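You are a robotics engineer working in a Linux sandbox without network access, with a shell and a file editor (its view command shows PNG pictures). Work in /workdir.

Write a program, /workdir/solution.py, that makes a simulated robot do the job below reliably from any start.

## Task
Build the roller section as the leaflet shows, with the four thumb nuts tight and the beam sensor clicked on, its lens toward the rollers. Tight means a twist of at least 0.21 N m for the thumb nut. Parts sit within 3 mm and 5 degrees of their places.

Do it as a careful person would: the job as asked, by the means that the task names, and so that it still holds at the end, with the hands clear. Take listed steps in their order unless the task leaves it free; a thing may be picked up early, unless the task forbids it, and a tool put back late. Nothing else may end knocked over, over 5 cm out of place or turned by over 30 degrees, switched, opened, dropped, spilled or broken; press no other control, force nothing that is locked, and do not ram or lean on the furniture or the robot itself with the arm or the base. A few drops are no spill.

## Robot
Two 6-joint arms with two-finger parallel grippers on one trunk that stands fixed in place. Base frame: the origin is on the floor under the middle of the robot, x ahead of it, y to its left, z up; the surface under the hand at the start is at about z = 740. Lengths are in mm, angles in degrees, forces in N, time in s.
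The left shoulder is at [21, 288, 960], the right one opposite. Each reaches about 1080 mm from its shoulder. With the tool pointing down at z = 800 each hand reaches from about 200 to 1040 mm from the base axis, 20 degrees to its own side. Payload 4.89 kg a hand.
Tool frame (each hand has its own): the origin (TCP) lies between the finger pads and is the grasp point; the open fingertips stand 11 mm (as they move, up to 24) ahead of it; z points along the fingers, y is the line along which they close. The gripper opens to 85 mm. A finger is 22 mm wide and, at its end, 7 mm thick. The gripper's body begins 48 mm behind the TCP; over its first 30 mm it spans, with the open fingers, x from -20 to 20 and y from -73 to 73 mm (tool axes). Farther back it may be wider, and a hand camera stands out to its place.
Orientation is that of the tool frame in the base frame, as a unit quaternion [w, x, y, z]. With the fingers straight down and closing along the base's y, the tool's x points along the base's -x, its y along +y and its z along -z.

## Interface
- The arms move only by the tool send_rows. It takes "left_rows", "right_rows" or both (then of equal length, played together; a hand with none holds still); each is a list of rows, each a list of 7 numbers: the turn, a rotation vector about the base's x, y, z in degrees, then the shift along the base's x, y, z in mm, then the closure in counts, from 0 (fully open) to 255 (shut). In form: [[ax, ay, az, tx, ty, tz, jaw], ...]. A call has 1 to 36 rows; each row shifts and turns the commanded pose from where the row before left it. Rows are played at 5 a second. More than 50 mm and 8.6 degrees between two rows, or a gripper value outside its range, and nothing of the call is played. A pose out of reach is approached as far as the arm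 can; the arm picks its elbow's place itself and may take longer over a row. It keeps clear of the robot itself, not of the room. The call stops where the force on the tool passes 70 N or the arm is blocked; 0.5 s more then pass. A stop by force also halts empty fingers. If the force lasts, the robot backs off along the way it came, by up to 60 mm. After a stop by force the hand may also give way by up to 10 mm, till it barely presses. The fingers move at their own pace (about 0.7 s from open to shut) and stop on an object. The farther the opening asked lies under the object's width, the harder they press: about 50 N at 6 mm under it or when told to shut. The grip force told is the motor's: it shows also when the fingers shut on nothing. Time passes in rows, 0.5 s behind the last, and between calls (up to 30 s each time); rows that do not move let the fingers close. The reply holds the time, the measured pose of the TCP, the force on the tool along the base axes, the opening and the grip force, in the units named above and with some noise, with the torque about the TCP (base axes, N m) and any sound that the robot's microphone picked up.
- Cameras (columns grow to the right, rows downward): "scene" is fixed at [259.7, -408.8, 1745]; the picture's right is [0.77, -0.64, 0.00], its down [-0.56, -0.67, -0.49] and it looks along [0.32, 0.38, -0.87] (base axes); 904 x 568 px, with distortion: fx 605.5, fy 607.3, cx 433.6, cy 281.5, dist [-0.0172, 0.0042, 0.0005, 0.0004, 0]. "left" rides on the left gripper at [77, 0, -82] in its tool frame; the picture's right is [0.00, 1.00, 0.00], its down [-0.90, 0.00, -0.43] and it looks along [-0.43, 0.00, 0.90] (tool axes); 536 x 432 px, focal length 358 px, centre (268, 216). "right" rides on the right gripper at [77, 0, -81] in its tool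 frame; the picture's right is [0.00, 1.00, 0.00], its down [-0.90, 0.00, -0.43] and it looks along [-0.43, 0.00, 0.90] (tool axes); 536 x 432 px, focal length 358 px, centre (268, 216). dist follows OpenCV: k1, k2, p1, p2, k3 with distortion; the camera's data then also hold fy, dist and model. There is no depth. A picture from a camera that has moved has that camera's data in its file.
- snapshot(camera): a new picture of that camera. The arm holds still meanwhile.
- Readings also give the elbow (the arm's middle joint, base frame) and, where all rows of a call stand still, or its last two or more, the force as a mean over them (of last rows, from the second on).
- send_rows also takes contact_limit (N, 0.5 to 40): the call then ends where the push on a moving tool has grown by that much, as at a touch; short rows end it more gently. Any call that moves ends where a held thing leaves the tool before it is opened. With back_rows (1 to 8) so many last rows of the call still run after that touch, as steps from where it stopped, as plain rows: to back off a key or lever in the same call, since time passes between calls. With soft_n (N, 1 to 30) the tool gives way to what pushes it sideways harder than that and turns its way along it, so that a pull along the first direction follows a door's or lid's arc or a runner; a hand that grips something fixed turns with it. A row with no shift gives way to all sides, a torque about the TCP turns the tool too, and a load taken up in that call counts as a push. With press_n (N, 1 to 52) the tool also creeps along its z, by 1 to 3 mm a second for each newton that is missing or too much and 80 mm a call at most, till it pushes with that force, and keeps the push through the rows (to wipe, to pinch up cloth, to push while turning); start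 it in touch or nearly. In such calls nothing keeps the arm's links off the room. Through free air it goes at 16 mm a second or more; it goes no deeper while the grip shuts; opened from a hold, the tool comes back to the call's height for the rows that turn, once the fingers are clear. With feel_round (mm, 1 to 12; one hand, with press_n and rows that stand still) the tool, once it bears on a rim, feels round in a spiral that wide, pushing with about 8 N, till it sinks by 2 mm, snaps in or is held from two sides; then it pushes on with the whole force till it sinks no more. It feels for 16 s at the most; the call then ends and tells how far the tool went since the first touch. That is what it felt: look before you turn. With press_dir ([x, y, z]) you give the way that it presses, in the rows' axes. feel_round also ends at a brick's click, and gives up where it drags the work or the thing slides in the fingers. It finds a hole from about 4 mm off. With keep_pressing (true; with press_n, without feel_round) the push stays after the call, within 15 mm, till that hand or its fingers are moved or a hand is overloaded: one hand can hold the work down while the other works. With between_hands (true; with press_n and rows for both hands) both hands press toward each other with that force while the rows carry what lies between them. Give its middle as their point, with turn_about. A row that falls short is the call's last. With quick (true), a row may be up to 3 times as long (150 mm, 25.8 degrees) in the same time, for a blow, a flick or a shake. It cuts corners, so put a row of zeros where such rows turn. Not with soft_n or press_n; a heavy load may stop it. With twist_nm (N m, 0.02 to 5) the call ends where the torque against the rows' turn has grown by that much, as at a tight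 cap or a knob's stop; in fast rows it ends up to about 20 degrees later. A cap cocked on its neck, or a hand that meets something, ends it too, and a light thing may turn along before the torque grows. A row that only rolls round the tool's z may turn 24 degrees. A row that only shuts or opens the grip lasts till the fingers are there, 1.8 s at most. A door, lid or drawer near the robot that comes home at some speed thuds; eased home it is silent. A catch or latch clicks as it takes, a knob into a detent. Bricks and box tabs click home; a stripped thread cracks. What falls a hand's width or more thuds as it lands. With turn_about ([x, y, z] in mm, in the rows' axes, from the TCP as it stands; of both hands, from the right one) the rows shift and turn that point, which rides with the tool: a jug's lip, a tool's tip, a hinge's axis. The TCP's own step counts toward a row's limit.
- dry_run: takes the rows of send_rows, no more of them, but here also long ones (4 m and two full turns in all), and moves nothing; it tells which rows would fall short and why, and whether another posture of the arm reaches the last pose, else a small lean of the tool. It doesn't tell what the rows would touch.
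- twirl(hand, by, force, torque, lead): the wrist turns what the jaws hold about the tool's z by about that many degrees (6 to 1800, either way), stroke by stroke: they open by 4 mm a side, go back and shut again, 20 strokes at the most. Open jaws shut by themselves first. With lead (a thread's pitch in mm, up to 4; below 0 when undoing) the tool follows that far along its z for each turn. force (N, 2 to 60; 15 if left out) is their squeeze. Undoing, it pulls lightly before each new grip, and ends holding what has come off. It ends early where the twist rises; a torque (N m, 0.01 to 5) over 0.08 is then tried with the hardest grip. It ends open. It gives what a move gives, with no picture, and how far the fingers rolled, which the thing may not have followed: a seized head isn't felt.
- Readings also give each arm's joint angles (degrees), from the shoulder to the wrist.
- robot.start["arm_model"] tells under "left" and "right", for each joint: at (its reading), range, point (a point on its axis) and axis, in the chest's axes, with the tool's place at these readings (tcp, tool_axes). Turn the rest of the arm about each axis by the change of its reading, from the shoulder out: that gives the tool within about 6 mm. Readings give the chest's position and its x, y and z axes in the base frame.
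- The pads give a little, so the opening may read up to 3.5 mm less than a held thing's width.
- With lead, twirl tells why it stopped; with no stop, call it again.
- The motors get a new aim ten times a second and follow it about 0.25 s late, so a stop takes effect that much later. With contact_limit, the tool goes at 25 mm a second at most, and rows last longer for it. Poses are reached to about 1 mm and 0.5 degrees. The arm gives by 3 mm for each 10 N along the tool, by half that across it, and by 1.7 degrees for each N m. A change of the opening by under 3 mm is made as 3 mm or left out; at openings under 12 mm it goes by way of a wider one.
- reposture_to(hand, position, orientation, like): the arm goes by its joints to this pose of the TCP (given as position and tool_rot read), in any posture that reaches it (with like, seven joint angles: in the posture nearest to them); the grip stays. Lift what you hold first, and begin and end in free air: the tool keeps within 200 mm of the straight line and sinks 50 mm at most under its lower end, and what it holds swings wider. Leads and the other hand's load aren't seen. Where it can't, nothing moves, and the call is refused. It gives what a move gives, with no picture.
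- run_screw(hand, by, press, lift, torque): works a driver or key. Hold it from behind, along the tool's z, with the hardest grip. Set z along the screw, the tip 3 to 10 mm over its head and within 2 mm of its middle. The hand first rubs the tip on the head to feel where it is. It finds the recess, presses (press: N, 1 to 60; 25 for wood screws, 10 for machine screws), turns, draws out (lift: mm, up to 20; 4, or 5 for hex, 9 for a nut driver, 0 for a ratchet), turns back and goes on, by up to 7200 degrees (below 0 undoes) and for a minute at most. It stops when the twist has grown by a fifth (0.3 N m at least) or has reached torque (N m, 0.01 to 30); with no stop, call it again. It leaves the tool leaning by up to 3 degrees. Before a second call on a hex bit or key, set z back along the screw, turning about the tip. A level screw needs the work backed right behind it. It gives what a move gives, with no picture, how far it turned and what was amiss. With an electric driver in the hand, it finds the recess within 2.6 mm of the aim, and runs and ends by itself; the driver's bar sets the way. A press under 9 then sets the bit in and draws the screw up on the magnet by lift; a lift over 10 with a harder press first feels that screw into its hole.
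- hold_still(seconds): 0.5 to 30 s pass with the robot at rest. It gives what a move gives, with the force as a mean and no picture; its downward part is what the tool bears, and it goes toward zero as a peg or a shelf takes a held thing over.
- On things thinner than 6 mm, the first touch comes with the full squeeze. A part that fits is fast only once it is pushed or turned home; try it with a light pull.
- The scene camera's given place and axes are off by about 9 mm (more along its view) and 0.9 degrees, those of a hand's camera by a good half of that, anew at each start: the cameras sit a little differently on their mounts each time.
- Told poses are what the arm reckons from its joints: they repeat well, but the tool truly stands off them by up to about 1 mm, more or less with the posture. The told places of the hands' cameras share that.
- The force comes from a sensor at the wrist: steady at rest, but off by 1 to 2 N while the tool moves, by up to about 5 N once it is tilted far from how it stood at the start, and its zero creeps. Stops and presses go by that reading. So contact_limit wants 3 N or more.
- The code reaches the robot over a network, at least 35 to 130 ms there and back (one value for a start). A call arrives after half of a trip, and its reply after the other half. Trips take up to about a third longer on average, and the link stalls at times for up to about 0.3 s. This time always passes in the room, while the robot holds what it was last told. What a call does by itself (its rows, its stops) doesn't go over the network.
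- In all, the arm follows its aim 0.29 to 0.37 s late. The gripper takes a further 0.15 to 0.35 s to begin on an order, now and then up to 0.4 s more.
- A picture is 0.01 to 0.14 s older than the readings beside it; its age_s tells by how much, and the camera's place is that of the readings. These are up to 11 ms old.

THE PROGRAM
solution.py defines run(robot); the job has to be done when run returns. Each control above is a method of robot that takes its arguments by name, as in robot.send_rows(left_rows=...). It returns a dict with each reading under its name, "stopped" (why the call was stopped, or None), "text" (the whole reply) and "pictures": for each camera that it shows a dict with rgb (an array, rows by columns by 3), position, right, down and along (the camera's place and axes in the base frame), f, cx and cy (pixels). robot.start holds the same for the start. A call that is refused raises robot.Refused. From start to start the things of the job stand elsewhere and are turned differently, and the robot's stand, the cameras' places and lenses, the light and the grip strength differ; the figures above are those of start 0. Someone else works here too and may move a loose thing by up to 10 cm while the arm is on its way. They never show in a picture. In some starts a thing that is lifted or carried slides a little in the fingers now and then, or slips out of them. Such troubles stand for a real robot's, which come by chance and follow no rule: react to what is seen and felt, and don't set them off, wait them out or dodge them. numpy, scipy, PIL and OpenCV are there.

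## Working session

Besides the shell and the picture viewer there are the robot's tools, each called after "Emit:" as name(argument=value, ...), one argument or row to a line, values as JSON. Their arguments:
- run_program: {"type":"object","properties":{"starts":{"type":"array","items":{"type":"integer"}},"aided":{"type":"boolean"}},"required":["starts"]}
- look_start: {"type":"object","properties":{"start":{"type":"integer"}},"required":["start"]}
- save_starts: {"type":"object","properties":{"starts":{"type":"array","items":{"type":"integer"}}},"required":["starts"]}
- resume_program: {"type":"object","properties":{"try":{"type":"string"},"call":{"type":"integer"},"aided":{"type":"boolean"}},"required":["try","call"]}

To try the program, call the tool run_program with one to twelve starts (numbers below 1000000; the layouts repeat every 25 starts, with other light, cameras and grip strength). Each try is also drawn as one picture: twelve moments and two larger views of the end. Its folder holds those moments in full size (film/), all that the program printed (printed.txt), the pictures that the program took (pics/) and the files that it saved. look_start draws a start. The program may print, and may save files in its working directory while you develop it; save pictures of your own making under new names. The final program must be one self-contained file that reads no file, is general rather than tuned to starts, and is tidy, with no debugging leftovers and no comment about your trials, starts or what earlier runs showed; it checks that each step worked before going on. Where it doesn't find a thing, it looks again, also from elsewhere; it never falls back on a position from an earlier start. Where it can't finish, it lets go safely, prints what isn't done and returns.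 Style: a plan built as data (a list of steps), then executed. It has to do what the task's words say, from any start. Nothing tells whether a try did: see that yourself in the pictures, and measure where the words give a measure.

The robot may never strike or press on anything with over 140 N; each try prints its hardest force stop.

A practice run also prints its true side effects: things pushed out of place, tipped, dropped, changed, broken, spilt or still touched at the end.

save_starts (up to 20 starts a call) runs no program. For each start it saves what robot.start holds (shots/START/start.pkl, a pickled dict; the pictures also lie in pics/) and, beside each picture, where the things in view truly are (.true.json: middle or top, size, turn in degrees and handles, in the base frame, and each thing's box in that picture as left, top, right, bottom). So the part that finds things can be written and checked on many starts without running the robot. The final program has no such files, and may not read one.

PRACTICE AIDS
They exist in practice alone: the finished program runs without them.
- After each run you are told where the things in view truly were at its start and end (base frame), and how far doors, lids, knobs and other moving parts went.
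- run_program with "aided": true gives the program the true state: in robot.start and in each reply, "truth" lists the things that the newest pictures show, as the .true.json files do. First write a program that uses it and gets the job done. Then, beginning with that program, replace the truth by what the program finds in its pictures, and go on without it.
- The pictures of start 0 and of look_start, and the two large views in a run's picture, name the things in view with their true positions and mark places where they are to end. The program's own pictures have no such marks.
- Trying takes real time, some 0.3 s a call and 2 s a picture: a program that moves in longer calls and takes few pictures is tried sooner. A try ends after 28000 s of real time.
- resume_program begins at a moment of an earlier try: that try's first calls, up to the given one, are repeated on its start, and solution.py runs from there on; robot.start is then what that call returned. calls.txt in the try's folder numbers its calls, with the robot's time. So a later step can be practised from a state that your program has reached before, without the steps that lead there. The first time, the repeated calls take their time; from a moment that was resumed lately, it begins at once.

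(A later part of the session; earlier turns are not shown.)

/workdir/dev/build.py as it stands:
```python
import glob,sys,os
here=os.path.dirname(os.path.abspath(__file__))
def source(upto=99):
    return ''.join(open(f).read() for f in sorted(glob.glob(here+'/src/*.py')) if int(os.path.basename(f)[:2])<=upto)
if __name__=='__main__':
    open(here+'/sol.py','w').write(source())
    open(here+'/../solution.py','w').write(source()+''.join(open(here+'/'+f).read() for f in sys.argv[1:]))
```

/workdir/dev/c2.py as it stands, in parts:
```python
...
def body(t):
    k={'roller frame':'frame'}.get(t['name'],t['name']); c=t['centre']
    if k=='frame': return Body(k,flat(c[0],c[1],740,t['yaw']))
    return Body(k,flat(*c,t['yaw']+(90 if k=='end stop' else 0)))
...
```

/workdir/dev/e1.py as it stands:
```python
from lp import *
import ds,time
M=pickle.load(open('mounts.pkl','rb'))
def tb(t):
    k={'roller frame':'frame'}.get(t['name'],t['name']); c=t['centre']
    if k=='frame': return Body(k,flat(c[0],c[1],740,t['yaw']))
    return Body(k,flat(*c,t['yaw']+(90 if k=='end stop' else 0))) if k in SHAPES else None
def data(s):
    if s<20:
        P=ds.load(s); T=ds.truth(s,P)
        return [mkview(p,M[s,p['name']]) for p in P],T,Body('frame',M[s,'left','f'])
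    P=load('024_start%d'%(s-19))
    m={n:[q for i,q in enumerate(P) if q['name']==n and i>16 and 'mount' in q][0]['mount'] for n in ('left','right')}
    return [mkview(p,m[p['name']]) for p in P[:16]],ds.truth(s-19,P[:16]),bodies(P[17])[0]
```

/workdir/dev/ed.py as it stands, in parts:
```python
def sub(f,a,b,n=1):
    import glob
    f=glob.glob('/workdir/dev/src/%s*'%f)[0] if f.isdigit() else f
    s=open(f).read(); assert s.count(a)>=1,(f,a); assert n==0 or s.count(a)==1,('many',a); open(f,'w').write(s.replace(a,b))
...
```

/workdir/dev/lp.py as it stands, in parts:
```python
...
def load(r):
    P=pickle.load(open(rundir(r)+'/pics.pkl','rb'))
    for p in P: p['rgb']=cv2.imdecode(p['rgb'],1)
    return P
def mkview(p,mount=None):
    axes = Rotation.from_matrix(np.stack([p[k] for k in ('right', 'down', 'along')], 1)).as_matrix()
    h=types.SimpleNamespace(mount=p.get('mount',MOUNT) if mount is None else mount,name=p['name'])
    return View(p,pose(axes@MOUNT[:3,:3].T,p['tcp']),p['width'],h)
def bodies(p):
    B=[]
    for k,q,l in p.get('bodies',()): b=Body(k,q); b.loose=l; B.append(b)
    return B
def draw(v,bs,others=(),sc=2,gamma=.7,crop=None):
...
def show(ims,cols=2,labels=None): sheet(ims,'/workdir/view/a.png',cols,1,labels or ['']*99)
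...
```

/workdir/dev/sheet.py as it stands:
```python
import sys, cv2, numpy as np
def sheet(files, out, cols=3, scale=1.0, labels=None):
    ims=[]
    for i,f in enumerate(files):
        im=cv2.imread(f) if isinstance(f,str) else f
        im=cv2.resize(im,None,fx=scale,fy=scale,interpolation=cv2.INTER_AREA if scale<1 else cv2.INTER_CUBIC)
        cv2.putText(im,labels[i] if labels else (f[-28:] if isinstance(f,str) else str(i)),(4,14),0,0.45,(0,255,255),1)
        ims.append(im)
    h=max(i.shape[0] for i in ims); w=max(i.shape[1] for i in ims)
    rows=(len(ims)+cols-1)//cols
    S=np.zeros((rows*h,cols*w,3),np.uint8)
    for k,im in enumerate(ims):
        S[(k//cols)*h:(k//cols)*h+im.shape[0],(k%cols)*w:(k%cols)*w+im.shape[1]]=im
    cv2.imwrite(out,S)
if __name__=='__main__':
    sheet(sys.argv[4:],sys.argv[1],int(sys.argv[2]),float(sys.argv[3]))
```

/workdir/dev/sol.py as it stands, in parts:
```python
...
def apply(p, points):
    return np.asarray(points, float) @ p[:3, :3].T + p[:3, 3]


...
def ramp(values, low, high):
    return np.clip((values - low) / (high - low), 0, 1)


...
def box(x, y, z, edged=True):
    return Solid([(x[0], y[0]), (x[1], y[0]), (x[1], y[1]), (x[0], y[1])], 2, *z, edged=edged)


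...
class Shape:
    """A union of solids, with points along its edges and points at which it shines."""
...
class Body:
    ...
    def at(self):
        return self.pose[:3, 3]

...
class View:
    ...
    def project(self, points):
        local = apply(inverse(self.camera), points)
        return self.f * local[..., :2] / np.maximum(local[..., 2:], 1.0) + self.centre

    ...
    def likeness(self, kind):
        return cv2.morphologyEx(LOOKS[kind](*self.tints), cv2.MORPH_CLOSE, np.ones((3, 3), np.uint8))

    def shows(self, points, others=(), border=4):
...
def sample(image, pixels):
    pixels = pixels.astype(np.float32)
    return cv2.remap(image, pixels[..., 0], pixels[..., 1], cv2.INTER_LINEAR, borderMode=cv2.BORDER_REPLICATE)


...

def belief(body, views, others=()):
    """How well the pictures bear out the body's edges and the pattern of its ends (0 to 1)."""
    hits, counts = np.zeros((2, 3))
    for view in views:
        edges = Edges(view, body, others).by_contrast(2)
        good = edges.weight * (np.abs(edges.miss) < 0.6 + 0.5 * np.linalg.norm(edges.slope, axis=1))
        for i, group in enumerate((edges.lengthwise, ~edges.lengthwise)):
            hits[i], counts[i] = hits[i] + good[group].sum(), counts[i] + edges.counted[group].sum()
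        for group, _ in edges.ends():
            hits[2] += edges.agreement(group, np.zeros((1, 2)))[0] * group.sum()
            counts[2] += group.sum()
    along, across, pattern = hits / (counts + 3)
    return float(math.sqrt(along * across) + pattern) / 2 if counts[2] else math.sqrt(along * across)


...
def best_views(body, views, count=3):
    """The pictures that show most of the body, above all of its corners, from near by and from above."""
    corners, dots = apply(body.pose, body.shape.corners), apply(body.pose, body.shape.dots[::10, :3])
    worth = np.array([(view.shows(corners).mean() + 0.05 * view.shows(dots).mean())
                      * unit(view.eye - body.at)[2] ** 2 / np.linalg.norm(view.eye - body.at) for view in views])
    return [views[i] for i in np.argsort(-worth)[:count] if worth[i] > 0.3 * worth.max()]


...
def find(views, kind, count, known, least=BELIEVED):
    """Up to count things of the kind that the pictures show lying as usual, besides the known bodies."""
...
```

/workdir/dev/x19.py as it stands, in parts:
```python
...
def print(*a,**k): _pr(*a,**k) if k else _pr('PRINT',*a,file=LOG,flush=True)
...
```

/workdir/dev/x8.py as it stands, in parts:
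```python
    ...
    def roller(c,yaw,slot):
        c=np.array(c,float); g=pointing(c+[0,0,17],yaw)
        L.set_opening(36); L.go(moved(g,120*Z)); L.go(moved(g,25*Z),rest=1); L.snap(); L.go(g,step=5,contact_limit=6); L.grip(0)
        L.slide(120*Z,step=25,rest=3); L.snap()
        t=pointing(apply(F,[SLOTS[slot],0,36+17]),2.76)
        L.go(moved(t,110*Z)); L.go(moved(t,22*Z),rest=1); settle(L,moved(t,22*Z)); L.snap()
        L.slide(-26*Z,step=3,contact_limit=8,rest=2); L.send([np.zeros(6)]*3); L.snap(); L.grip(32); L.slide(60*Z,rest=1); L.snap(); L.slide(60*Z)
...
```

```bash
cd /workdir/dev; cat src/80_job.py; cat lp.py rs.py ee.sh; ls ../runs | tail -30
```

```text
# ------------------------------------------------------------------------------------ the job

# A step does something with a part of a kind, whose seat is given in the frame's axes.
Step = namedtuple('Step', 'title action kind seat finish')
ATTEMPTS, MOST_MOVES, BRAKE_SLOT = 7, 10, 6


def carry(cell, move, step=None):
    """Makes one move: to the seat of a step, or else to a free spot of the bench.

    After any trouble the part is laid down, if it is still held, and has to be found anew.
    """
    origin = move.part.pose
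    try:
        if isinstance(move, Drag):
            drag(cell, move)
        elif take(cell, move):
            cell.link.sounds = ''
            if isinstance(move.place, Relay):
                move, origin = pass_on(cell, move), None
                set_down(cell, move, origin)
            else:
                put(cell, move, step and step.seat)
                if step:
                    step.finish(cell, move)
                    cell.seat(move.part)
                else:
                    let_go(move)
    except SETBACKS:
        cell.forget(move.part)
        if isinstance(move, Move) and holds(move):
            set_down(cell, move, origin)
        raise


def set_down(cell, move, origin):
    """Lays a held part on a free spot, or else back where it came from."""
    cell.use(move.hand)
    offer = cell.planner().without(move.part).stage_offer(move.part.kind)
    _, goal, place = offer(move.hand, [grasp is move.grasp for grasp in grasps_of(move.part.kind)].index(True))
    if not place and origin is None:
        raise Trouble(f'there is no room to put the {move.part.kind} down')
    move = move._replace(goal=goal, place=place) if place else move._replace(goal=origin, place=move.pick)
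    put(cell, move)
    let_go(move)


def parts_for(cell, step):
    """The loose parts that may serve a step, or just one of them if it lies on the frame."""
    parts = cell.loose(step.kind)
    if not parts:
        raise Trouble(f'no loose {step.kind} is to be seen')
    if step.kind == 'beam sensor':
        lens = parts[0].pose[:3, 1]
        orient(parts[0], cell.look_at(parts[0], heading(lens) + np.array([200, 20]), 10) if abs(lens[2]) < 0.5 else [])
    lying_on = sorted(filter(cell.over_frame, parts), key=lambda part: -part.at[2])
    return [part for part in lying_on if sits_in(cell, part, step)] or lying_on[:1] or parts


def sits_in(cell, part, step):
    """Whether a part that counts as loose has in fact come to rest in the step's seat."""
    miss = inverse(cell.frame.pose @ step.seat) @ part.pose
    if step.finish is click_on and not (miss[0, 0] > 0.99 and 'snap' in cell.link.sounds):
        return False
    aligned = miss[2, 2] > 0.998 and (not part.shape.long or abs(miss[0, 0]) > 0.9997)
    return aligned and np.linalg.norm(miss[:2, 3]) < 2.5 and -2 < miss[2, 3] < ENTRIES[step.kind].rest + 2


def fit_part(cell, step, _):
    """Brings a part to the step's seat, by way of the bench if it needs another grasp or more room."""
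    for _ in range(MOST_MOVES):
        parts, goal, planner = parts_for(cell, step), cell.frame.pose @ step.seat, cell.planner()
        for part in parts:
            if sits_in(cell, part, step):
                return cell.seat(part)
        strays = (part for part in cell.loose(*PARTS) if part not in parts and cell.over_frame(part))
        move = cheapest(map(planner.aside_move, strays)) or planner.next_move(parts, goal)
        if not move:
            raise Trouble(f'no grasp brings a {step.kind} to its place')
        carry(cell, move, step if move.goal is goal else None)
        if not move.part.loose:
            return
    raise Trouble(f'the {step.kind} takes too many moves')


def fetch_early(cell, step, coming):
    """Brings a part out from behind the frame now, if the parts that go on before it would wall it in."""
    before = itertools.takewhile(lambda other: other.kind != step.kind, (s for s in coming if s.action is fit_part))
    later = cell.planner([Body(other.kind, cell.frame.pose @ other.seat) for other in before])
    parts, goal = cell.loose(step.kind), cell.frame.pose @ step.seat
    move = later.first_move(parts, goal) if parts else None
    if parts and not (move and move.pick.cost < 6):
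        move = cell.planner().first_move(parts, goal, later) or cell.planner().relay_move(parts)
        if move:
            carry(cell, move)


def tighten(cell, step, _):
    """Tightens the nut in the step's seat. After any trouble it has to be found, and maybe put on, anew."""
    nut = cell.seated_at(step.seat)
    try:
        print(f'{step.title}: {run_down(cell, nut, step.seat):.2f} N m')
    except SETBACKS:
        cell.forget(nut)
        raise


def look_over(cell, *_):
    cell.survey()


def build_plan():
    """The leaflet's steps, in its order."""
    def fitting(title, kind, x, y, z, yaw=0, finish=lay_in):
        return Step(title, fit_part, kind, flat(x, y, z, yaw), finish)

    def looking(title):
        return Step(title, look_over, None, None, None)

    sides = (('far', SIDE_Y), ('near', -SIDE_Y))
    nuts = [fitting(f'{side} {end} thumb nut', 'thumb nut', x, y, 90)
            for side, y in sides for end, x in (('left', -STUD_X), ('right', STUD_X))]
    stop = fitting('end stop', 'end stop', STOP_X, 0, 43.5, 90)
    sensor = fitting('beam sensor', 'beam sensor', PEG_X, SIDE_Y, 66, 180, click_on)
    return [
        looking('parts found'),
        *(fitting(f'lane roller in slot {slot}', 'lane roller', x, 0, 36, 90)
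          for slot, x in enumerate(SLOTS, 1) if slot != BRAKE_SLOT),
        fitting(f'brake roller in slot {BRAKE_SLOT}', 'brake roller', SLOTS[BRAKE_SLOT - 1], 0, 36, 90),
        *(step._replace(title=f'{step.title} within reach', action=fetch_early) for step in (stop, sensor)),
        looking('rollers checked'),
        *(fitting(f'{side} keeper bar', 'keeper bar', 0, y, 50) for side, y in sides),
        *(fitting(f'{side} guide rail', 'guide rail', 0, y, 68) for side, y in sides),
        *(step for nut in nuts for step in (nut, nut._replace(title=f'{nut.title} tight', action=tighten))),
        stop,
        sensor,
        looking('section checked'),
    ]


def get_clear(hand):
    """Lowers onto the bench what the hand may still hold, lets go and rises."""
    if hand.jaw == 255 and hand.width > 3:
        hand.lower(TABLE + 20, 5)
    if hand.tool[2, 3] < TABLE + 200:
        hand.grip(hand.width + 8)
        hand.rise(45)


def open_steps(cell, plan, done):
    """The steps that are still to do. A step is open again if its part has left its seat."""
    done -= {step.title for step in plan if step.action in (fit_part, tighten) and not cell.seated_at(step.seat)}
    return [step for step in plan if step.title not in done]


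def execute(cell, plan):
    """Takes the steps in turn. After any trouble it looks the bench over and goes on. Gives the steps left undone."""
    done, failures, in_doubt = set(), Counter(), False
    while (steps := open_steps(cell, plan, done)) and failures[steps[0].title] < ATTEMPTS:
        step = steps[0]
        try:
            if in_doubt:
                for hand in cell.hands:
                    get_clear(hand)
                if step.action is not look_over:
                    cell.survey()
                in_doubt = False
            else:
                step.action(cell, step, steps[1:])
                done.add(step.title)
        except SETBACKS as trouble:
            print(f'{step.title}: {trouble}')
            failures[step.title] += 1
            in_doubt = True
    return steps


def run(robot):
    cell = Cell(robot)
    undone = [step.title for step in execute(cell, build_plan()) if step.action is not fetch_early]
    print('Not done: ' + ', '.join(undone) if undone else 'The roller section is built.')
    for hand in cell.hands:
        try:
            get_clear(hand)
            cell.park(hand)
        except Trouble as trouble:
            print(f'The {hand.name} hand is not parked: {trouble}')
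"""offline helpers for debug runs: load pics.pkl, rebuild views, overlay"""
import sys,pickle,types,glob
sys.path.insert(0,'/workdir/dev')
from build import source
exec(source())
from sheet import sheet
np.set_printoptions(precision=2, suppress=True, linewidth=200)
def rundir(r): return r if '/' in r else sorted(glob.glob('/workdir/runs/%s*'%r))[0]
def load(r):
    P=pickle.load(open(rundir(r)+'/pics.pkl','rb'))
    for p in P: p['rgb']=cv2.imdecode(p['rgb'],1)
    return P
def mkview(p,mount=None):
    axes = Rotation.from_matrix(np.stack([p[k] for k in ('right', 'down', 'along')], 1)).as_matrix()
    h=types.SimpleNamespace(mount=p.get('mount',MOUNT) if mount is None else mount,name=p['name'])
    return View(p,pose(axes@MOUNT[:3,:3].T,p['tcp']),p['width'],h)
def bodies(p):
    B=[]
    for k,q,l in p.get('bodies',()): b=Body(k,q); b.loose=l; B.append(b)
    return B
def draw(v,bs,others=(),sc=2,gamma=.7,crop=None):
    im=((v.rgb[:,:,::-1]/255.)**gamma*255).astype(np.uint8)
    im=cv2.resize(im,None,fx=sc,fy=sc,interpolation=cv2.INTER_CUBIC)
    for b,col in zip(bs,itertools.cycle([(0,0,255),(0,255,0),(255,0,255),(0,255,255)])):
        e=Edges(v,b,[o for o in others if o is not b])
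        for p in e.pixels: cv2.circle(im,tuple(((p+.5)*sc*16-8).astype(int)),14,col,-1,cv2.LINE_AA,4)
    if crop is not None:
        x,y,h=crop; im=cv2.copyMakeBorder(im,900,900,900,900,0)[int((y-h)*sc)+900:int((y-h)*sc)+900+int(2*h*sc),int((x-h)*sc)+900:int((x-h)*sc)+900+int(2*h*sc)]
    return im
def show(ims,cols=2,labels=None): sheet(ims,'/workdir/view/a.png',cols,1,labels or ['']*99)
if __name__=='__main__':
    P=load(sys.argv[1]); I=eval(sys.argv[2]); sc=float(sys.argv[4]) if len(sys.argv)>4 else .7
    show([cv2.resize(((P[i]['rgb'][:,:,::-1]/255)**.75*255).astype(np.uint8),None,fx=sc,fy=sc,interpolation=cv2.INTER_AREA if sc<1 else cv2.INTER_CUBIC) for i in I],int(sys.argv[3]) if len(sys.argv)>3 else 3,[str(i) for i in I])
"""replay the first survey of a clean run from its pictures"""
from lp import *
import json,os
def files(run): return sorted((f for f in glob.glob(run+'/pics/*.json') if not os.path.basename(f).startswith('000')),key=lambda f:int(os.path.basename(f).split('_')[0]))
def view_of(f,hand):
    p=json.load(open(f)); p['rgb']=cv2.imread(f[:-4]+'png')[:,:,::-1].copy()
    axes=Rotation.from_matrix(np.stack([p[k] for k in ('right','down','along')],1)).as_matrix()
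    R=axes@MOUNT[:3,:3].T
    return View(p,pose(R,np.array(p['position'])-R@MOUNT[:3,3]),85,hand)
def replay(run):
    run=rundir(run); F=iter(files(run))
    class Rb: pass
    rb=Rb(); rb.start=pickle.load(open('/workdir/shots/%d/start.pkl'%(int(run.split('start')[1])%25),'rb'))
    c=Cell(rb)
    c.look=lambda hand,tools:[view_of(next(F),hand) for t in tools]
    c.survey(); return c
def gd(g): return '%d/%d'%(-(g.tool@shift(z=20))[0,3],round(math.degrees(math.atan2(g.tool[0,2],-g.tool[2,2]))))
def md(m):
    if not m: return 'none'
    if isinstance(m,Drag): return 'drag %s by %s cost %.0f'%(m.part.kind,m.by.round(),m.cost)
    t=m.part.pose@m.pick.twin@m.grasp.tool
    return '%s %s -> %s %s %s roll %.0f cost %.0f pk %.1f'%(m.part.kind,m.part.at.round(),m.goal[:3,3].round(),m.hand.name,gd(m.grasp),math.degrees(math.asin(t[2,1])),m.cost,m.pick.cost)
def saved(s):
    d=pickle.load(open('w%d.pkl'%s,'rb'))
    class Rb: pass
    rb=Rb(); rb.start=pickle.load(open('/workdir/shots/%d/start.pkl'%s,'rb')); c=Cell(rb)
    B=[Body(k,q) for k,q in d['B']]; c.frame,c.others,c.top=B[0],B[1:],d['top']; return c
if __name__=='__main__':
    for s in map(int,sys.argv[1:]):
        c=replay('035_start%d'%s); pickle.dump(dict(B=[(b.kind,b.pose) for b in c.bodies],top=c.top),open('w%d.pkl'%s,'wb'))
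        print(s,[(b.kind[:5],b.at.round().tolist()) for b in c.bodies if b.kind in('brake roller','leaflet','end stop','beam sensor')],c.hands[1].base)
export OMP_NUM_THREADS=1 OPENBLAS_NUM_THREADS=1; python3 e5.py "range(13)" > /tmp/a.txt & python3 e5.py "range(13,25)" > /tmp/b.txt; wait; cat /tmp/a.txt /tmp/b.txt
032_start9
033_start10
033_start11
033_start12
033_start13
033_start17
033_start19
033_start3
033_start7
034_start29
034_start30
034_start32
034_start33
034_start35
034_start37
034_start41
034_start44
035_start20
035_start21
035_start22
035_start23
035_start24
037_start26
037_start27
037_start45
037_start46
037_start47
037_start48
037_start49
037_start70
```

```bash
cd /workdir/dev; cat src/25_parts.py; cat dbg.py; cat e13.py | head -60
```

```text
# ------------------------------------------------------------------------------------ the parts
# The frame's x runs from the sensor's end to the end stop, its y toward the sensor's side, and
# its origin lies on the table. Every other part has its origin in its middle and x along itself.

TABLE = 740.0
SLOTS = [-147.0 + 42 * i for i in range(8)]
SIDE_Y, SIDE_TOP, SLOT_FLOOR = 84.5, 46.0, 32.0
STUD_X, STUD_TOP = 126.0, 97.4
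STOP_X, STOP_FLOOR = 174.0, 16.0
PEG_X, PEG_TOP = -177.0, 58.0
LENS = [(0, 13, 6), (0, 13, 9), (-3, 13, 7), (3, 13, 7)]


def frame_shape():
    solids = []
    gaps = [(x - 4.3, x + 4.3) for x in SLOTS] + [(STOP_X - 3.45, STOP_X + 3.45)]
    ends = [-190] + [x for gap in gaps for x in gap] + [190]
    for y in (-SIDE_Y, SIDE_Y):
        across = (y - 8, y + 8)
        solids.append(box((-190, 190), across, (4, STOP_FLOOR)))
        solids.append(box((-190, gaps[-1][0]), across, (STOP_FLOOR, SLOT_FLOOR)))
        for a, b in zip(ends[::2], ends[1::2]):
            cut_a, cut_b = (2 if abs(x) < 190 else 0.01 for x in (a, b))
            tooth = [(STOP_FLOOR, a), (SIDE_TOP - cut_a, a), (SIDE_TOP, a + cut_a),
                     (SIDE_TOP, b - cut_b), (SIDE_TOP - cut_b, b), (STOP_FLOOR, b)]
            solids.append(Solid(tooth, 1, *across))
        solids += [cylinder((x, y), radius, 2, *z) for x in (-STUD_X, STUD_X)
                   for radius, z in ((3, (SIDE_TOP, STUD_TOP - 1.5)), (2.1, (STUD_TOP - 1.5, STUD_TOP)))]
    solids += [box((x - 15, x + 15), (8 - SIDE_Y, SIDE_Y - 8), (4, 12)) for x in (-160, 0, 160)]
    solids.append(box((PEG_X - 4, PEG_X + 4), (SIDE_Y - 4, SIDE_Y + 4), (SIDE_TOP, PEG_TOP)))
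    return Shape(solids, spacing=4.0)


def roller_shape():
    steps = ((12.5, 71.3), (10.4, 75), (4, 88.5))
    return Shape([cylinder((0, 0), radius, 0, -half, half) for radius, half in steps], spacing=2.0,
                 shiny=[(side * x, 0, 0) for x in (80, 82, 84, 86) for side in (-1, 1)])


def holes(level):
    return [edge for x in (-STUD_X, STUD_X) for edge in mark(circle((x, 0), 3.8), 2, level, 1)]


def nut_shape():
    corners = circle((0, 0), 1, 16) * np.tile([12.4, 14.0], 8)[:, None]
    lobes = [Solid(corners[(i + np.array([0, 1, 2, 8, 9, 10])) % 16], 2, -3.3, 7) for i in (0, 2, 4, 6)]
    hub, bush = cylinder((0, 0), 7.4, 2, -7.3, -3.3), Solid(circle((0, 0), 2, 4), 2, -8, 8, edged=False)
    rings = [mark(circle((0, 0), radius), 2, 8 * side, side) for radius in (5.15, 2.9) for side in (-1, 1)]
    return Shape([*lobes, hub, bush], sum(rings, []), spacing=1.5, shiny=[(x, y, 8) for x, y in circle((0, 0), 4, 8)])


def sensor_shape():
    socket = mark([(-4.3, -4.3), (4.3, -4.3), (4.3, 4.3), (-4.3, 4.3)], 2, -19.5, -1)
    return Shape([box((-10.5, 10.5), (-12.5, 12.5), (-19.5, 19.5))], socket, spacing=1.5)


ROLLER_CAPS = Shape([box(x, (-9, 9), (0, 1)) for x in ((-76, -71.5), (71.5, 76))])
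ROLLER_GLEAM = Shape([box((-70, 70), (-6, 6), (0, 1))])
NUT_BUSH = Shape([cylinder((0, 0), 5.2, 2, 0, 1)])
SHAPES = {
    'frame': frame_shape(),
    'lane roller': roller_shape(),
    'brake roller': roller_shape(),
    'keeper bar': Shape([box((-160, 160), (-8, 8), (-4, 4))], holes(4)),
    'guide rail': Shape([box((-160, 160), (-8, 8), (0, 14))]
                        + [box((x - 12, x + 12), (-8, 8), (-14, 0)) for x in (-STUD_X, STUD_X)], holes(14)),
    'thumb nut': nut_shape(),
    'end stop': Shape([box((-74, 74), (-9, 9), (-27.5, 27.5)), box((-91, 91), (-3, 3), (-27.5, 16))]),
    'beam sensor': sensor_shape(),
    'tray': Shape([box((-90, 90), (-100, 100), (0, 4.5))]
                  + [box(x, (-100, 100), (4.5, 28)) for x in ((-90, -78), (78, 90))]),
    'leaflet': Shape([Solid([(0, 0), (187, 0), (146, 258)], 0, -210, 210)], spacing=8.0),
}


import pickle,time,traceback
np.set_printoptions(precision=2, suppress=True, linewidth=200)
LOG=open('log.txt','w'); PICS=[]; NCALL=[0]; CELL=[]
def say(*a): print(*a,file=LOG,flush=True)
_call=Link.call
def call(self,control,**k):
    r=_call(self,control,**k); NCALL[0]+=1
    if control=='snapshot':
        h=k['camera']; p=dict(r['pictures'][h]); p['name']=h; p['truth']=r.get('truth'); p['rgb']=cv2.imencode('.jpg',p['rgb'],[1,96,cv2.IMWRITE_JPEG_SAMPLING_FACTOR,cv2.IMWRITE_JPEG_SAMPLING_FACTOR_444])[1]
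        p['tcp']=np.array(self.readings[h+'_position']); p['width']=self.readings[h+'_grip_width']
        if CELL and CELL[0].frame: p['bodies']=[(b.kind,b.pose,b.loose) for b in CELL[0].bodies]; p['mount']=CELL[0].hands[h=='right'].mount
        say('  #%d snap'%NCALL[0],len(PICS),h); PICS.append(p)
    else:
        h=k.get('hand') or ('left' if 'left_rows' in k else 'right')
        rows=k.get(h+'_rows'); o={a:b for a,b in k.items() if not a.endswith('_rows') and a not in('hand','turn_about')}
        extra=[l[:200] for l in r['text'].split('\n') if not l.startswith(('left','right','chest','time_s','joints allow'))]
        say('  #%d'%NCALL[0],h[0],len(rows or ()),np.array(rows)[:,:6].sum(0).round(1) if rows else '',o or '','->',r[h+'_position'],'t',r['time_s'],'F',r[h+'_contact_force'],'T',r[h+'_ft_torque'],'w',r[h+'_grip_width'],*extra)
    return r
Link.call=call
def wrap(name,before=None,after=None):
    f=globals()[name]
    def g(*a,**k):
        s=before(*a,**k) if before else None
        try: r=f(*a,**k)
        except Trouble as t: say('!',name,t); raise
        finally:
            if after: after(s,locals().get('r'),*a,**k)
        return r
    globals()[name]=g
def gd(g): return '%d/%d'%(-(g.tool@shift(z=20))[0,3],round(math.degrees(math.atan2(g.tool[0,2],-g.tool[2,2]))))
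def _c(cell,m,seat=None):
    if isinstance(m,Drag): return say('DRAG #%d'%NCALL[0],m.part.kind,m.part.at.round(),'by',m.by.round(),m.hand.name,'tool',m.tool[:3,3].round(),m.tool[:3,2],'cost%.0f'%m.cost)
    t=m.part.pose@m.pick.twin@m.grasp.tool
    if isinstance(m.place,Relay): return say('RELAY #%d'%NCALL[0],m.part.kind,m.part.at.round(),'up',m.part.pose[2,:3],m.hand.name,gd(m.grasp),'->',gd(m.place.grasp),'cost%.0f pk%.1f'%(m.cost,m.pick.cost))
    say('MOVE #%d t%.0f'%(NCALL[0],cell.hands[0].link.readings['time_s']),m.part.kind,m.part.at.round(),'->',m.goal[:3,3].round(),'seat' if seat else 'STAGE up %s %s'%(m.part.pose[2,:3].round(1),m.goal[2,:3].round(1)),m.hand.name,gd(m.grasp),'roll%.0f cost%.0f pk%.1f o%d pl%.1f o%d'%(math.degrees(math.asin(t[2,1])),m.cost,m.pick.cost,m.pick.opening,m.place.cost,m.place.opening))
wrap('carry',_c)
wrap('confirm',lambda p,v,k:p.pose,lambda s,r,p,v,k:(len(v)==1 or p.trust<BELIEVED) and say(' sight',p.kind[:5],offset(s,p.pose),'%.2f'%p.trust))
wrap('sight_in_hand',None,lambda s,r,m,v:say(' inhand',offset(inverse(m.grasp.tool),m.hand.held),'%.2f'%m.part.trust,r))
wrap('find_anywhere',lambda *a:time.process_time(),lambda s,r,v,k,kn:say(' anywhere',k,len(v),*['| %s %s %.2f'%(b.at.round(),b.pose[2,:3].round(1),b.trust) for b in (r or [])[:2]],'%.0fs'%(time.process_time()-s)))
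wrap('set_down',lambda *a:say(' SET DOWN'))
MATCH=[]
wrap('support',None,lambda s,r,*a,**k:k.get('least_light') and MATCH.append(-1 if r is None else r))
wrap('sight_frame',lambda c,v,p:(MATCH.clear(),c.frame.pose)[1],lambda s,r,c,v,p:say(' frame',offset(s,c.frame.pose),np.array(MATCH)))
wrap('way_out',None,lambda s,r,p,f,o:(r.any() or lies_under(p,o)) and say(' WAY OUT',r))
_lw=Hand.lower
def lower(h,*a,**k): f=h.load; r=_lw(h,*a,**k); say(' lower %.1f'%r,h.load-f); return r
Hand.lower=lower
wrap('draw_back',lambda *a:say(' DRAW BACK'))
_wg=Hand.wiggle
def wiggle(h,r,s=0): _wg(h,r,s); say(' wiggle',r,s,h.load)
Hand.wiggle=wiggle
wrap('turn_once',lambda s,a:NCALL[0],lambda n,r,s,a:r and (r[1]>TIGHT or NCALL[0]-n>4) and say(' turn',np.array(r),NCALL[0]-n))
wrap('lies_there',None,lambda s,r,p,v,k:(len(v)<8 or not r) and say(' lies',p.kind[:5],len(v),r,'%.2f'%p.trust))
wrap('best_stroke',None,lambda s,r,*a:r and say(' stroke #%d'%NCALL[0],r.hand.name,gd(r.grasp),r.span,'%.1f'%r.cost))
wrap('orient',lambda b,v:b.pose,lambda s,r,b,v:say(' orient',len(v),offset(s,b.pose)[3:],'%.2f'%lens_evidence(b.pose,v)))
_set=Hand.settle
def settle(self,*a): n=NCALL[0]; r=_set(self,*a); say(' settle %.2f in %d'%(r,NCALL[0]-n)); return r
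Hand.settle=settle
_ci=Cell.__init__
def ci(self,r): _ci(self,r); CELL.append(self)
Cell.__init__=ci
STATES={}; RESUME=None
_bp=build_plan
def build_plan():
    plan=_bp()
    return plan[RESUME['i']:] if RESUME else plan
_fp=fit_part
def fit_part(cell,step,rest):
    i=[s.title for s in _bp()].index(step.title)
    STATES[NCALL[0]]=pickle.dumps(dict(i=i,n=NCALL[0],frame=cell.frame.pose,others=[(b.kind,b.pose,b.loose,cell.seats.get(b)) for b in cell.others],top=cell.top,hands=[(h.mount,h.jaw) for h in cell.hands],model=cell.hands[0].link.robot.start['arm_model']))
    say('STEP #%d'%NCALL[0],step.title); return _fp(cell,step,rest)
_sv=Cell.survey
def survey(c):
    if RESUME and c.frame is None:
        c.frame=Body('frame',RESUME['frame']); c.top=RESUME['top']; NCALL[0]=RESUME['n']
        for k,q,l,s in RESUME['others']:
            b=Body(k,q); b.loose=l; c.others.append(b)
            if s is not None: c.seats[b]=s
        for h,(m,j) in zip(c.hands,RESUME['hands']): h.mount,h.jaw=m,j
    else:
        _sv(c); say('FOUND #%d'%NCALL[0],'short',list(filter(c.missing,PARTS)),'frame',c.frame.at,round(heading(c.frame.pose[:3,0]),2),'low',[(b.kind[:5],float('%.2f'%b.trust)) for b in c.others if b.trust<.45 and b.loose])
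Cell.survey=survey
_run=run
def run(robot):
    t=time.time()
    if RESUME: robot.start.setdefault('arm_model',RESUME['model'])
    try: _run(robot)
    except Exception: say(traceback.format_exc()); print(traceback.format_exc()[-400:])
    finally:
        say('END real %.0f cpu %.0f'%(time.time()-t,time.process_time()),time.ctime(t),'MB',__import__('resource').getrusage(0).ru_maxrss//1024); pickle.dump(PICS,open('pics.pkl','wb')); pickle.dump(STATES,open('states.pkl','wb'))
from lp import *
R={}
for r in sorted(glob.glob('/workdir/runs/028*')):
    P=load(r); 
    T=[]
    for p in P[int([l for l in open(r+'/log.txt') if l.startswith('SWEEP')][0].split()[1]):]:
        for t in p['truth']:
            if t['name'] in PARTS and not any(t['name']==u['name'] and np.linalg.norm(np.subtract(t['centre'],u['centre']))<4 for u in T): T.append(t)
    for t in T: R.setdefault(t['name'],[]).append('%s:z%d-%d/t%d'%(r[23:],t['foot_top_z'][0]-740,t['foot_top_z'][1]-740,t['tilt']))
for k,v in R.items(): print(k,len(v),' '.join(x for x in v if not (k.endswith('roller') and ('z0-25' in x or 'z12-36' in x or 'z24-48' in x))))
```

```bash
cd /workdir/dev; cat > k1.py <<'E'
from lp import *
P=load('037_start48')
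# the first pic having bodies with rollers
for i,p in enumerate(P):
    B=bodies(p)
    if any(b.kind=='brake roller' for b in B): break
print(i,[(b.kind,b.at.round()) for b in B if b.kind.endswith('roller')])
mounts={}
for p in P[i:]:
    mounts.setdefault(p['name'],p['mount'])
V=[mkview(p,mounts[p['name']]) for p in P[:i]]
br=[b for b in B if b.kind=='brake roller'][0]
vs=best_views(br,V,6)
show([draw(v,[br],sc=3,crop=(*v.project(br.at),110)) for v in vs],3)
for b in B:
    if b.kind.endswith('roller'):
        print(b.kind,b.at.round(),[round(float(sample(v.likeness('brake roller'),v.project(apply(b.pose,np.outer(np.linspace(-65,65,27),X)))[None]).mean()),2) for v in best_views(b,V)])
E
python3 k1.py; cat e5.py; grep -n "anywhere\|FOUND" ../runs/037_start48/log.txt | head -20
```

```text
16 [('brake roller', array([ 883., -284.,  764.])), ('lane roller', array([958., 454., 757.])), ('lane roller', array([966., 309., 753.])), ('lane roller', array([545., 520., 752.])), ('lane roller', array([705., 405., 760.])), ('lane roller', array([ 771., -291.,  764.])), ('lane roller', array([ 715., -295.,  764.]))]
brake roller [ 883. -284.  764.] [0.0, 0.0, 0.0]
lane roller [958. 454. 757.] [0.0, 0.0]
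lane roller [966. 309. 753.] [0.0, 0.0]
lane roller [545. 520. 752.] [0.0]
lane roller [705. 405. 760.] [0.0, 0.0, 0.0]
lane roller [ 771. -291.  764.] [0.0, 0.0]
lane roller [ 715. -295.  764.] [0.0, 0.0, 0.0]
from e1 import *
R=[]
for s in eval(sys.argv[1]):
    if s==24:
        P=load('024_start2'); m={n:[q for i,q in enumerate(P) if q['name']==n and i>20][0]['mount'] for n in ('left','right')}
        V=[mkview(p,m[p['name']]) for p in P[:34]]; T=ds.truth(2,P[:16]); fr=bodies(P[17])[0]
    else: V,T,fr=data(s)
    t0=time.time(); known=[fr]; line='%2d'%s
    for k,S in SEARCH.items():
        if k=='frame': continue
        f=find(V,k,S.count,known); known+=f
        if k in('tray','leaflet'): continue
        B=[b for b in map(tb,T) if b and b.kind==k]
        if len(f)<S.count: line+=' MISS %s %d'%(k,S.count-len(f))
        for b in f if B else ():
            t=min(B,key=lambda t:np.linalg.norm(t.at-b.at)); e=apply(inverse(t.pose),b.at)
            if np.abs(e).max()>2.5 and np.abs(e).max()<30 or np.abs(e).max()>=30 and len(B)==S.count: line+=' BAD %s %s %s %.2f'%(k,b.at.round(),e.round(1),b.trust)
            elif b.trust<.45: line+=' low %s %.2f'%(k[:5],b.trust)
    print(line,'%.0fs'%(time.time()-t0),flush=True)
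import resource; print('MB',resource.getrusage(0).ru_maxrss//1024)
37: anywhere lane roller 16 | [1027.  109.  764.] [ 0. -0.  1.] 0.21 20s
45: anywhere lane roller 19 | [1024.  132.  764.] [-0. -0.  1.] 0.21 18s
83: anywhere lane roller 37 22s
85:FOUND #80 short ['lane roller'] frame [761.5   58.52 740.  ] -92.66 low []
204: anywhere lane roller 10 | [964. 309. 753.] [-0.  0.  1.] 0.63 | [763. 204. 814.] [-0.1  0.   1. ] 0.22 11s
214: anywhere lane roller 14 | [965. 309. 752.] [0. 0. 1.] 0.60 | [1026.   82.  755.] [ 0. -0.  1.] 0.23 12s
215: anywhere lane roller 14 | [1024.   82.  764.] [-0. -0.  1.] 0.27 | [763. 204. 814.] [-0.1  0.   1. ] 0.22 20s
220: anywhere lane roller 16 | [1023.   75.  764.] [0. 0. 1.] 0.23 | [763. 204. 814.] [-0.1  0.   1. ] 0.22 20s
229: anywhere lane roller 20 | [1023.   75.  764.] [0. 0. 1.] 0.23 20s
267: anywhere lane roller 38 | [1024.   75.  764.] [ 0. -0.  1.] 0.23 | [ 765. -300.  787.] [-0.1 -0.   1. ] 0.21 24s
273: anywhere lane roller 40 | [1035.  -41.  753.] [0. 0. 1.] 0.21 | [ 765. -300.  787.] [-0.1 -0.   1. ] 0.21 24s
283: anywhere lane roller 44 | [1035.  -41.  753.] [0. 0. 1.] 0.21 23s
285:FOUND #229 short ['lane roller'] frame [761.01  58.81 740.1 ] -92.67 low []
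391: anywhere lane roller 10 | [761. 206. 812.] [-0.1 -0.   1. ] 0.22 | [1027.   77.  760.] [-0.  0.  1.] 0.22 17s
401: anywhere lane roller 14 | [1027.   77.  760.] [-0.  0.  1.] 0.22 18s
406: anywhere lane roller 16 | [1023.   88.  764.] [ 0. -0.  1.] 0.21 17s
444: anywhere lane roller 34 | [1033.  -43.  757.] [ 0.1 -0.   1. ] 0.21 22s
449: anywhere lane roller 36 | [760.  40. 752.] [-0. -0.  1.] 0.21 20s
451:FOUND #352 short ['lane roller'] frame [761.07  58.63 739.8 ] -92.67 low []
478: anywhere lane roller 10 | [1029.  -42.  759.] [0.1 0.  1. ] 0.23 19s
```

View /workdir/view/a.png

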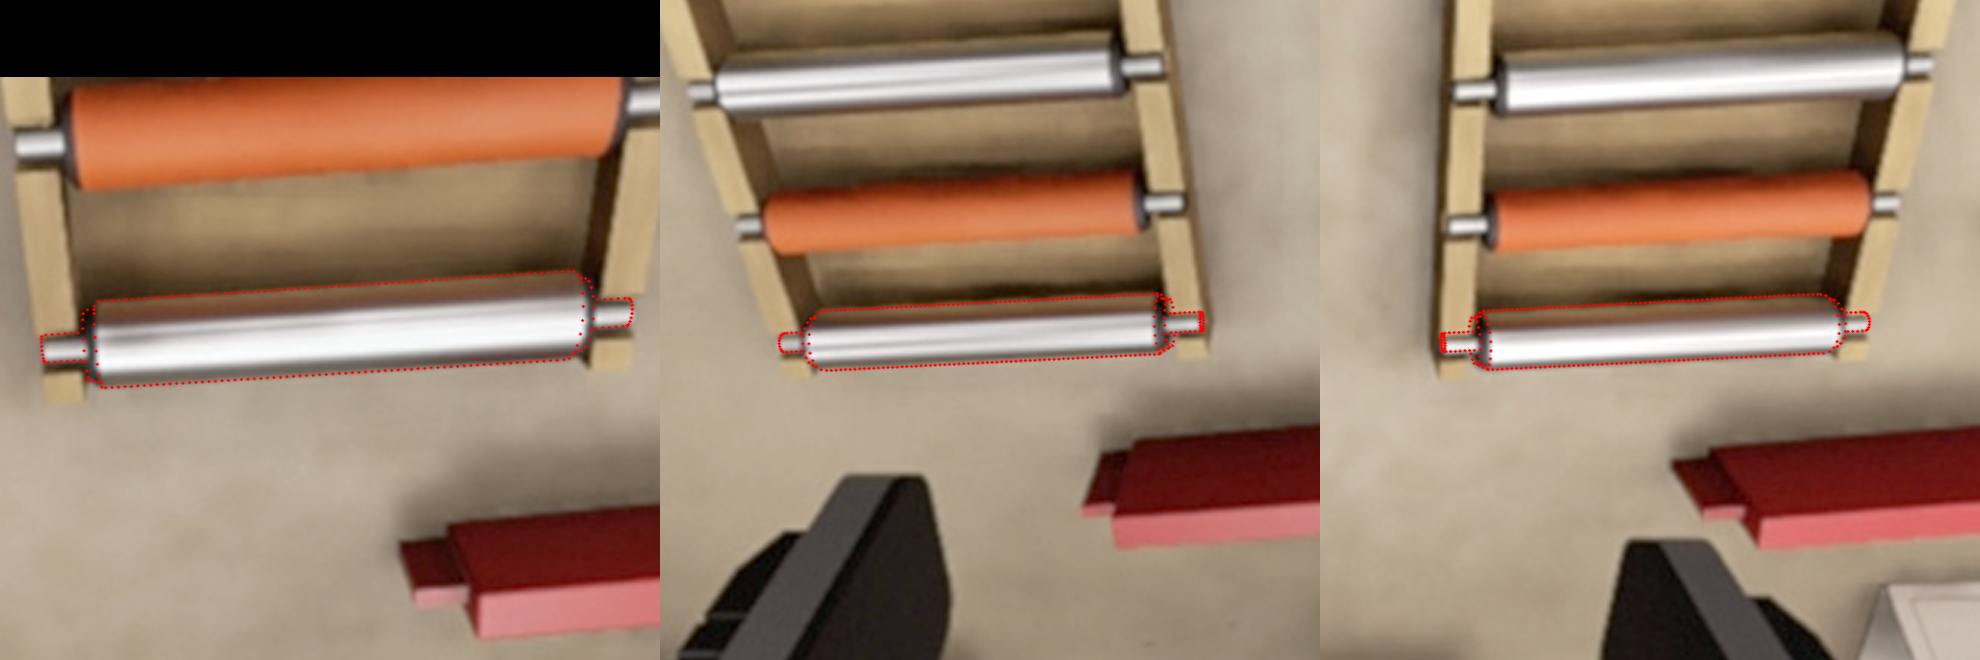

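```bash
cd /workdir/dev; cat > k2.py <<'E'
from lp import *
import os
def tb(t):
    return t
for r in sorted(glob.glob('/workdir/runs/03[2-7]*')):
    if not os.path.exists(r+'/pics.pkl'): continue
    P=pickle.load(open(r+'/pics.pkl','rb'))[:17]
    for p in P: p['rgb']=cv2.imdecode(p['rgb'],1)
    T=[t for p in P for t in (p['truth'] or []) if t['name']=='brake roller']
    if not T: print(r,'no truth'); continue
    c=np.array(T[0]['centre'],float)
    out=[]
    for p in P[:16]:
        v=mkview(p)
        if v.shows(c[None],border=15)[0]:
            px=v.project(c)[None,None]
            out.append('%s %.2f'%(np.array([float(sample(l,px)[0,0]) for l in v.tints]),sample(v.likeness('brake roller'),px)[0,0]))
    print(r[14:],c.round(),*out[:4])
E
python3 k2.py
```

```text
032_start0 [ 892. -289.  757.] [0.82 0.33 0.21] 1.00 [0.88 0.32 0.18] 1.00 [0.89 0.32 0.19] 1.00 [0.92 0.28 0.2 ] 0.92
032_start1 [ 753. -345.  764.] [0.2  0.64 0.19] 1.00 [0.77 0.43 0.19] 1.00 [0.68 0.47 0.19] 1.00 [0.75 0.44 0.17] 1.00
032_start14 [ 794. -287.  764.] [0.87 0.4  0.18] 1.00 [0.87 0.4  0.18] 1.00 [0.44 0.55 0.18] 1.00 [0.94 0.4  0.15] 1.00
032_start15 [ 983. -311.  752.] [0.56 0.53 0.19] 1.00 [0.52 0.55 0.21] 1.00 [0.37 0.58 0.19] 1.00 [0.44 0.56 0.18] 1.00
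032_start18 [ 832. -331.  764.] [0.84 0.42 0.14] 1.00 [0.96 0.42 0.17] 1.00 [0.84 0.46 0.17] 1.00 [0.87 0.44 0.17] 1.00
032_start2 [ 867. -228.  764.] [0.85 0.4  0.19] 1.00 [0.92 0.37 0.17] 1.00 [0.72 0.46 0.17] 1.00 [0.46 0.52 0.15] 1.00
032_start6 [ 747. -296.  764.] [0.95 0.42 0.15] 1.00 [0.82 0.47 0.2 ] 1.00 [0.46 0.59 0.21] 1.00 [0.88 0.48 0.19] 1.00
032_start9 [ 803. -295.  764.] [0.86 0.36 0.17] 1.00 [0.89 0.37 0.19] 1.00 [0.86 0.39 0.19] 1.00 [0.82 0.39 0.18] 1.00
033_start10 [ 759. -333.  764.] [0.53 0.57 0.2 ] 1.00 [0.72 0.52 0.2 ] 1.00 [0.71 0.5  0.21] 1.00 [0.78 0.49 0.18] 1.00
033_start11 [ 797. -484.  752.] [0.88 0.35 0.2 ] 1.00 [0.92 0.35 0.17] 1.00 [0.47 0.2  0.21] 0.35
033_start12 [ 691. -432.  752.] [0.87 0.42 0.18] 1.00 [0.93 0.41 0.17] 1.00 [0.74 0.51 0.19] 1.00 [ 0.76  0.02 -0.08] 0.00
033_start13 [ 816. -291.  764.] [0.78 0.24 0.2 ] 0.60 [0.83 0.27 0.21] 0.84 [0.73 0.34 0.22] 1.00 [0.63 0.47 0.17] 1.00
033_start17 [ 899. -288.  764.] [0.63 0.51 0.18] 1.00 [0.68 0.52 0.18] 1.00 [0.63 0.56 0.21] 1.00 [0.67 0.53 0.21] 1.00
033_start19 [ 857. -230.  764.] [0.84 0.41 0.21] 1.00 [0.94 0.36 0.18] 1.00 [0.72 0.46 0.21] 1.00 [0.49 0.54 0.16] 1.00
033_start3 [ 977. -145.  752.] [0.89 0.4  0.15] 1.00 [0.9  0.41 0.17] 1.00 [0.88 0.41 0.18] 1.00 [0.82 0.43 0.16] 1.00
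033_start7 [ 945. -300.  764.] [0.99 0.11 0.16] 0.00 [0.88 0.36 0.17] 1.00 [1.09 0.15 0.15] 0.14 [0.93 0.35 0.18] 1.00
034_start29 [ 749. -419.  764.] [0.87 0.41 0.16] 1.00 [0.88 0.44 0.17] 1.00 [0.58 0.55 0.17] 1.00
034_start30 [ 630. -367.  752.] [0.59 0.49 0.2 ] 1.00 [0.6  0.49 0.21] 1.00 [0.45 0.57 0.2 ] 1.00
034_start32 [ 945. -300.  764.] [0.53 0.52 0.15] 1.00 [0.87 0.38 0.15] 1.00 [0.53 0.53 0.15] 1.00 [0.83 0.36 0.19] 1.00
034_start33 [ 811. -289.  764.] [0.8  0.41 0.16] 1.00 [0.87 0.42 0.18] 1.00 [0.86 0.43 0.18] 1.00 [0.79 0.44 0.17] 1.00
034_start35 [ 759. -333.  764.] [0.4  0.6  0.21] 1.00 [0.79 0.46 0.18] 1.00 [0.62 0.53 0.2 ] 1.00 [0.83 0.39 0.19] 1.00
034_start37 [ 691. -432.  752.] [0.81 0.42 0.19] 1.00 [0.88 0.41 0.18] 1.00 [0.47 0.58 0.22] 1.00 [0.81 0.4  0.13] 1.00
034_start41 [1037. -279.  752.] [0.86 0.32 0.19] 1.00 [0.89 0.31 0.19] 1.00 [0.34 0.58 0.21] 1.00
034_start44 [ 857. -230.  764.] [0.88 0.37 0.19] 1.00 [0.78 0.43 0.23] 1.00 [0.89 0.37 0.18] 1.00 [0.81 0.39 0.15] 1.00
037_start26 [ 753. -345.  764.] [0.64 0.51 0.16] 1.00 [0.93 0.44 0.16] 1.00 [0.89 0.45 0.17] 1.00 [0.49 0.56 0.18] 1.00
037_start27 [ 867. -228.  764.] [0.67 0.5  0.17] 1.00 [0.65 0.51 0.19] 1.00 [0.51 0.55 0.19] 1.00 [0.53 0.53 0.17] 1.00
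037_start45 [1073. -160.  752.] [0.34 0.59 0.22] 1.00 [0.23 0.55 0.17] 1.00 [0.3  0.63 0.21] 1.00
037_start46 [1007. -350.  752.] [0.61 0.54 0.18] 1.00 [0.67 0.53 0.2 ] 1.00 [0.8  0.45 0.17] 1.00
037_start47 [ 799. -183.  764.] [0.82 0.4  0.2 ] 1.00 [0.88 0.36 0.19] 1.00 [0.83 0.39 0.19] 1.00 [0.46 0.54 0.2 ] 1.00
037_start48 [ 828. -288.  764.] [0.36 0.59 0.18] 1.00 [0.69 0.5  0.18] 1.00 [0.87 0.42 0.16] 1.00 [0.72 0.49 0.19] 1.00
037_start49 [ 852. -291.  764.] [0.27 0.58 0.17] 1.00 [0.56 0.52 0.18] 1.00 [0.76 0.41 0.19] 1.00 [0.59 0.53 0.18] 1.00
037_start70 [1073. -160.  752.] [0.49 0.55 0.23] 1.00 [0.3  0.6  0.21] 1.00 [0.68 0.41 0.22] 1.00
```

```bash
cd /workdir/dev; cat > fx17.py <<'E'
from ed import *
sub('25',"ROLLER_GLEAM = Shape([box((-70, 70), (-6, 6), (0, 1))])\n","ROLLER_GLEAM = Shape([box((-70, 70), (-6, 6), (0, 1))])\nROLLER_AXIS = np.outer(np.linspace(-60, 60, 25), X)\n")
sub('35','''def belief(body, views, others=()):
    """How well the pictures bear out the body's edges and the pattern of its ends (0 to 1)."""
''','''def true_to_kind(roller, views, others):
    """Rollers differ in colour alone. 1 if a brake roller shows orange or a lane roller does not, else 0."""
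    spots = apply(roller.pose, ROLLER_AXIS)
    shades = [shade for view in views for shade in
              sample(view.likeness('brake roller'), view.project(spots)[None])[0, view.shows(spots, others)]]
    orange = float(ramp(np.mean(shades or [0]), 0.2, 0.4))
    return orange if roller.kind == 'brake roller' else 1 - orange


def belief(body, views, others=()):
    """How well the pictures bear out the body's edges, the pattern of its ends and its kind (0 to 1)."""
''')
sub('35','''    return float(math.sqrt(along * across) + pattern) / 2 if counts[2] else math.sqrt(along * across)
''','''    match = float(math.sqrt(along * across) + pattern) / 2 if counts[2] else math.sqrt(along * across)
    return match * true_to_kind(body, views, others) if body.kind.endswith('roller') else match
''')
E
cat ed.py; python3 fx17.py; cat > k3.py <<'E'
from lp import *
P=load('037_start48')
mounts={}
for p in P[16:]:
    mounts.setdefault(p['name'],p['mount'])
V=[mkview(p,mounts[p['name']]) for p in P[:16]]
known=[b for b in bodies(P[16]) if not b.kind.endswith('roller') and b.kind!='tray']
_b=best_stance
def best_stance(*a):
    r=_b(*a); print('  ',a[0],a[1][:3,3].round(),r.at.round(),'%.2f'%r.trust); return r
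f=find(V,'brake roller',1,known); known+=f; print([(b.at.round(),b.trust) for b in f])
best_stance=_b
f=find(V,'lane roller',7,known); print([(b.at.round(),round(b.trust,2)) for b in f])
print([(t['name'],t['centre']) for t in P[16]['truth'] if 'roller' in t['name']])
E
python3 k3.py
```

```text
def sub(f,a,b,n=1):
    import glob
    f=glob.glob('/workdir/dev/src/%s*'%f)[0] if f.isdigit() else f
    s=open(f).read(); assert s.count(a)>=1,(f,a); assert n==0 or s.count(a)==1,('many',a); open(f,'w').write(s.replace(a,b))
def between(f,a,b,new):
    """replace from the start of a up to (not including) b"""
    import glob
    f=glob.glob('/workdir/dev/src/%s*'%f)[0] if f.isdigit() else f
    s=open(f).read(); i=s.index(a); j=s.index(b,i+1) if b else len(s); open(f,'w').write(s[:i]+new+s[j:])
[(array([ 828., -287.,  764.]), np.float64(0.5059406028041681))]
[(array([958., 454., 757.]), np.float64(0.63)), (array([966., 309., 753.]), np.float64(0.62)), (array([545., 520., 752.]), np.float64(0.62)), (array([705., 404., 759.]), np.float64(0.61)), (array([ 883., -284.,  764.]), np.float64(0.56)), (array([ 771., -291.,  764.]), np.float64(0.53)), (array([ 715., -294.,  764.]), np.float64(0.52))]
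[('roller frame', [762.0, 58.0, 787.0]), ('lane roller', [707.0, 404.0, 757.0]), ('lane roller', [967.0, 309.0, 752.0]), ('lane roller', [959.0, 454.0, 755.0]), ('lane roller', [545.0, 520.0, 752.0]), ('lane roller', [772.0, -291.0, 764.0]), ('brake roller', [828.0, -288.0, 764.0]), ('lane roller', [884.0, -284.0, 764.0]), ('lane roller', [716.0, -294.0, 764.0])]
```

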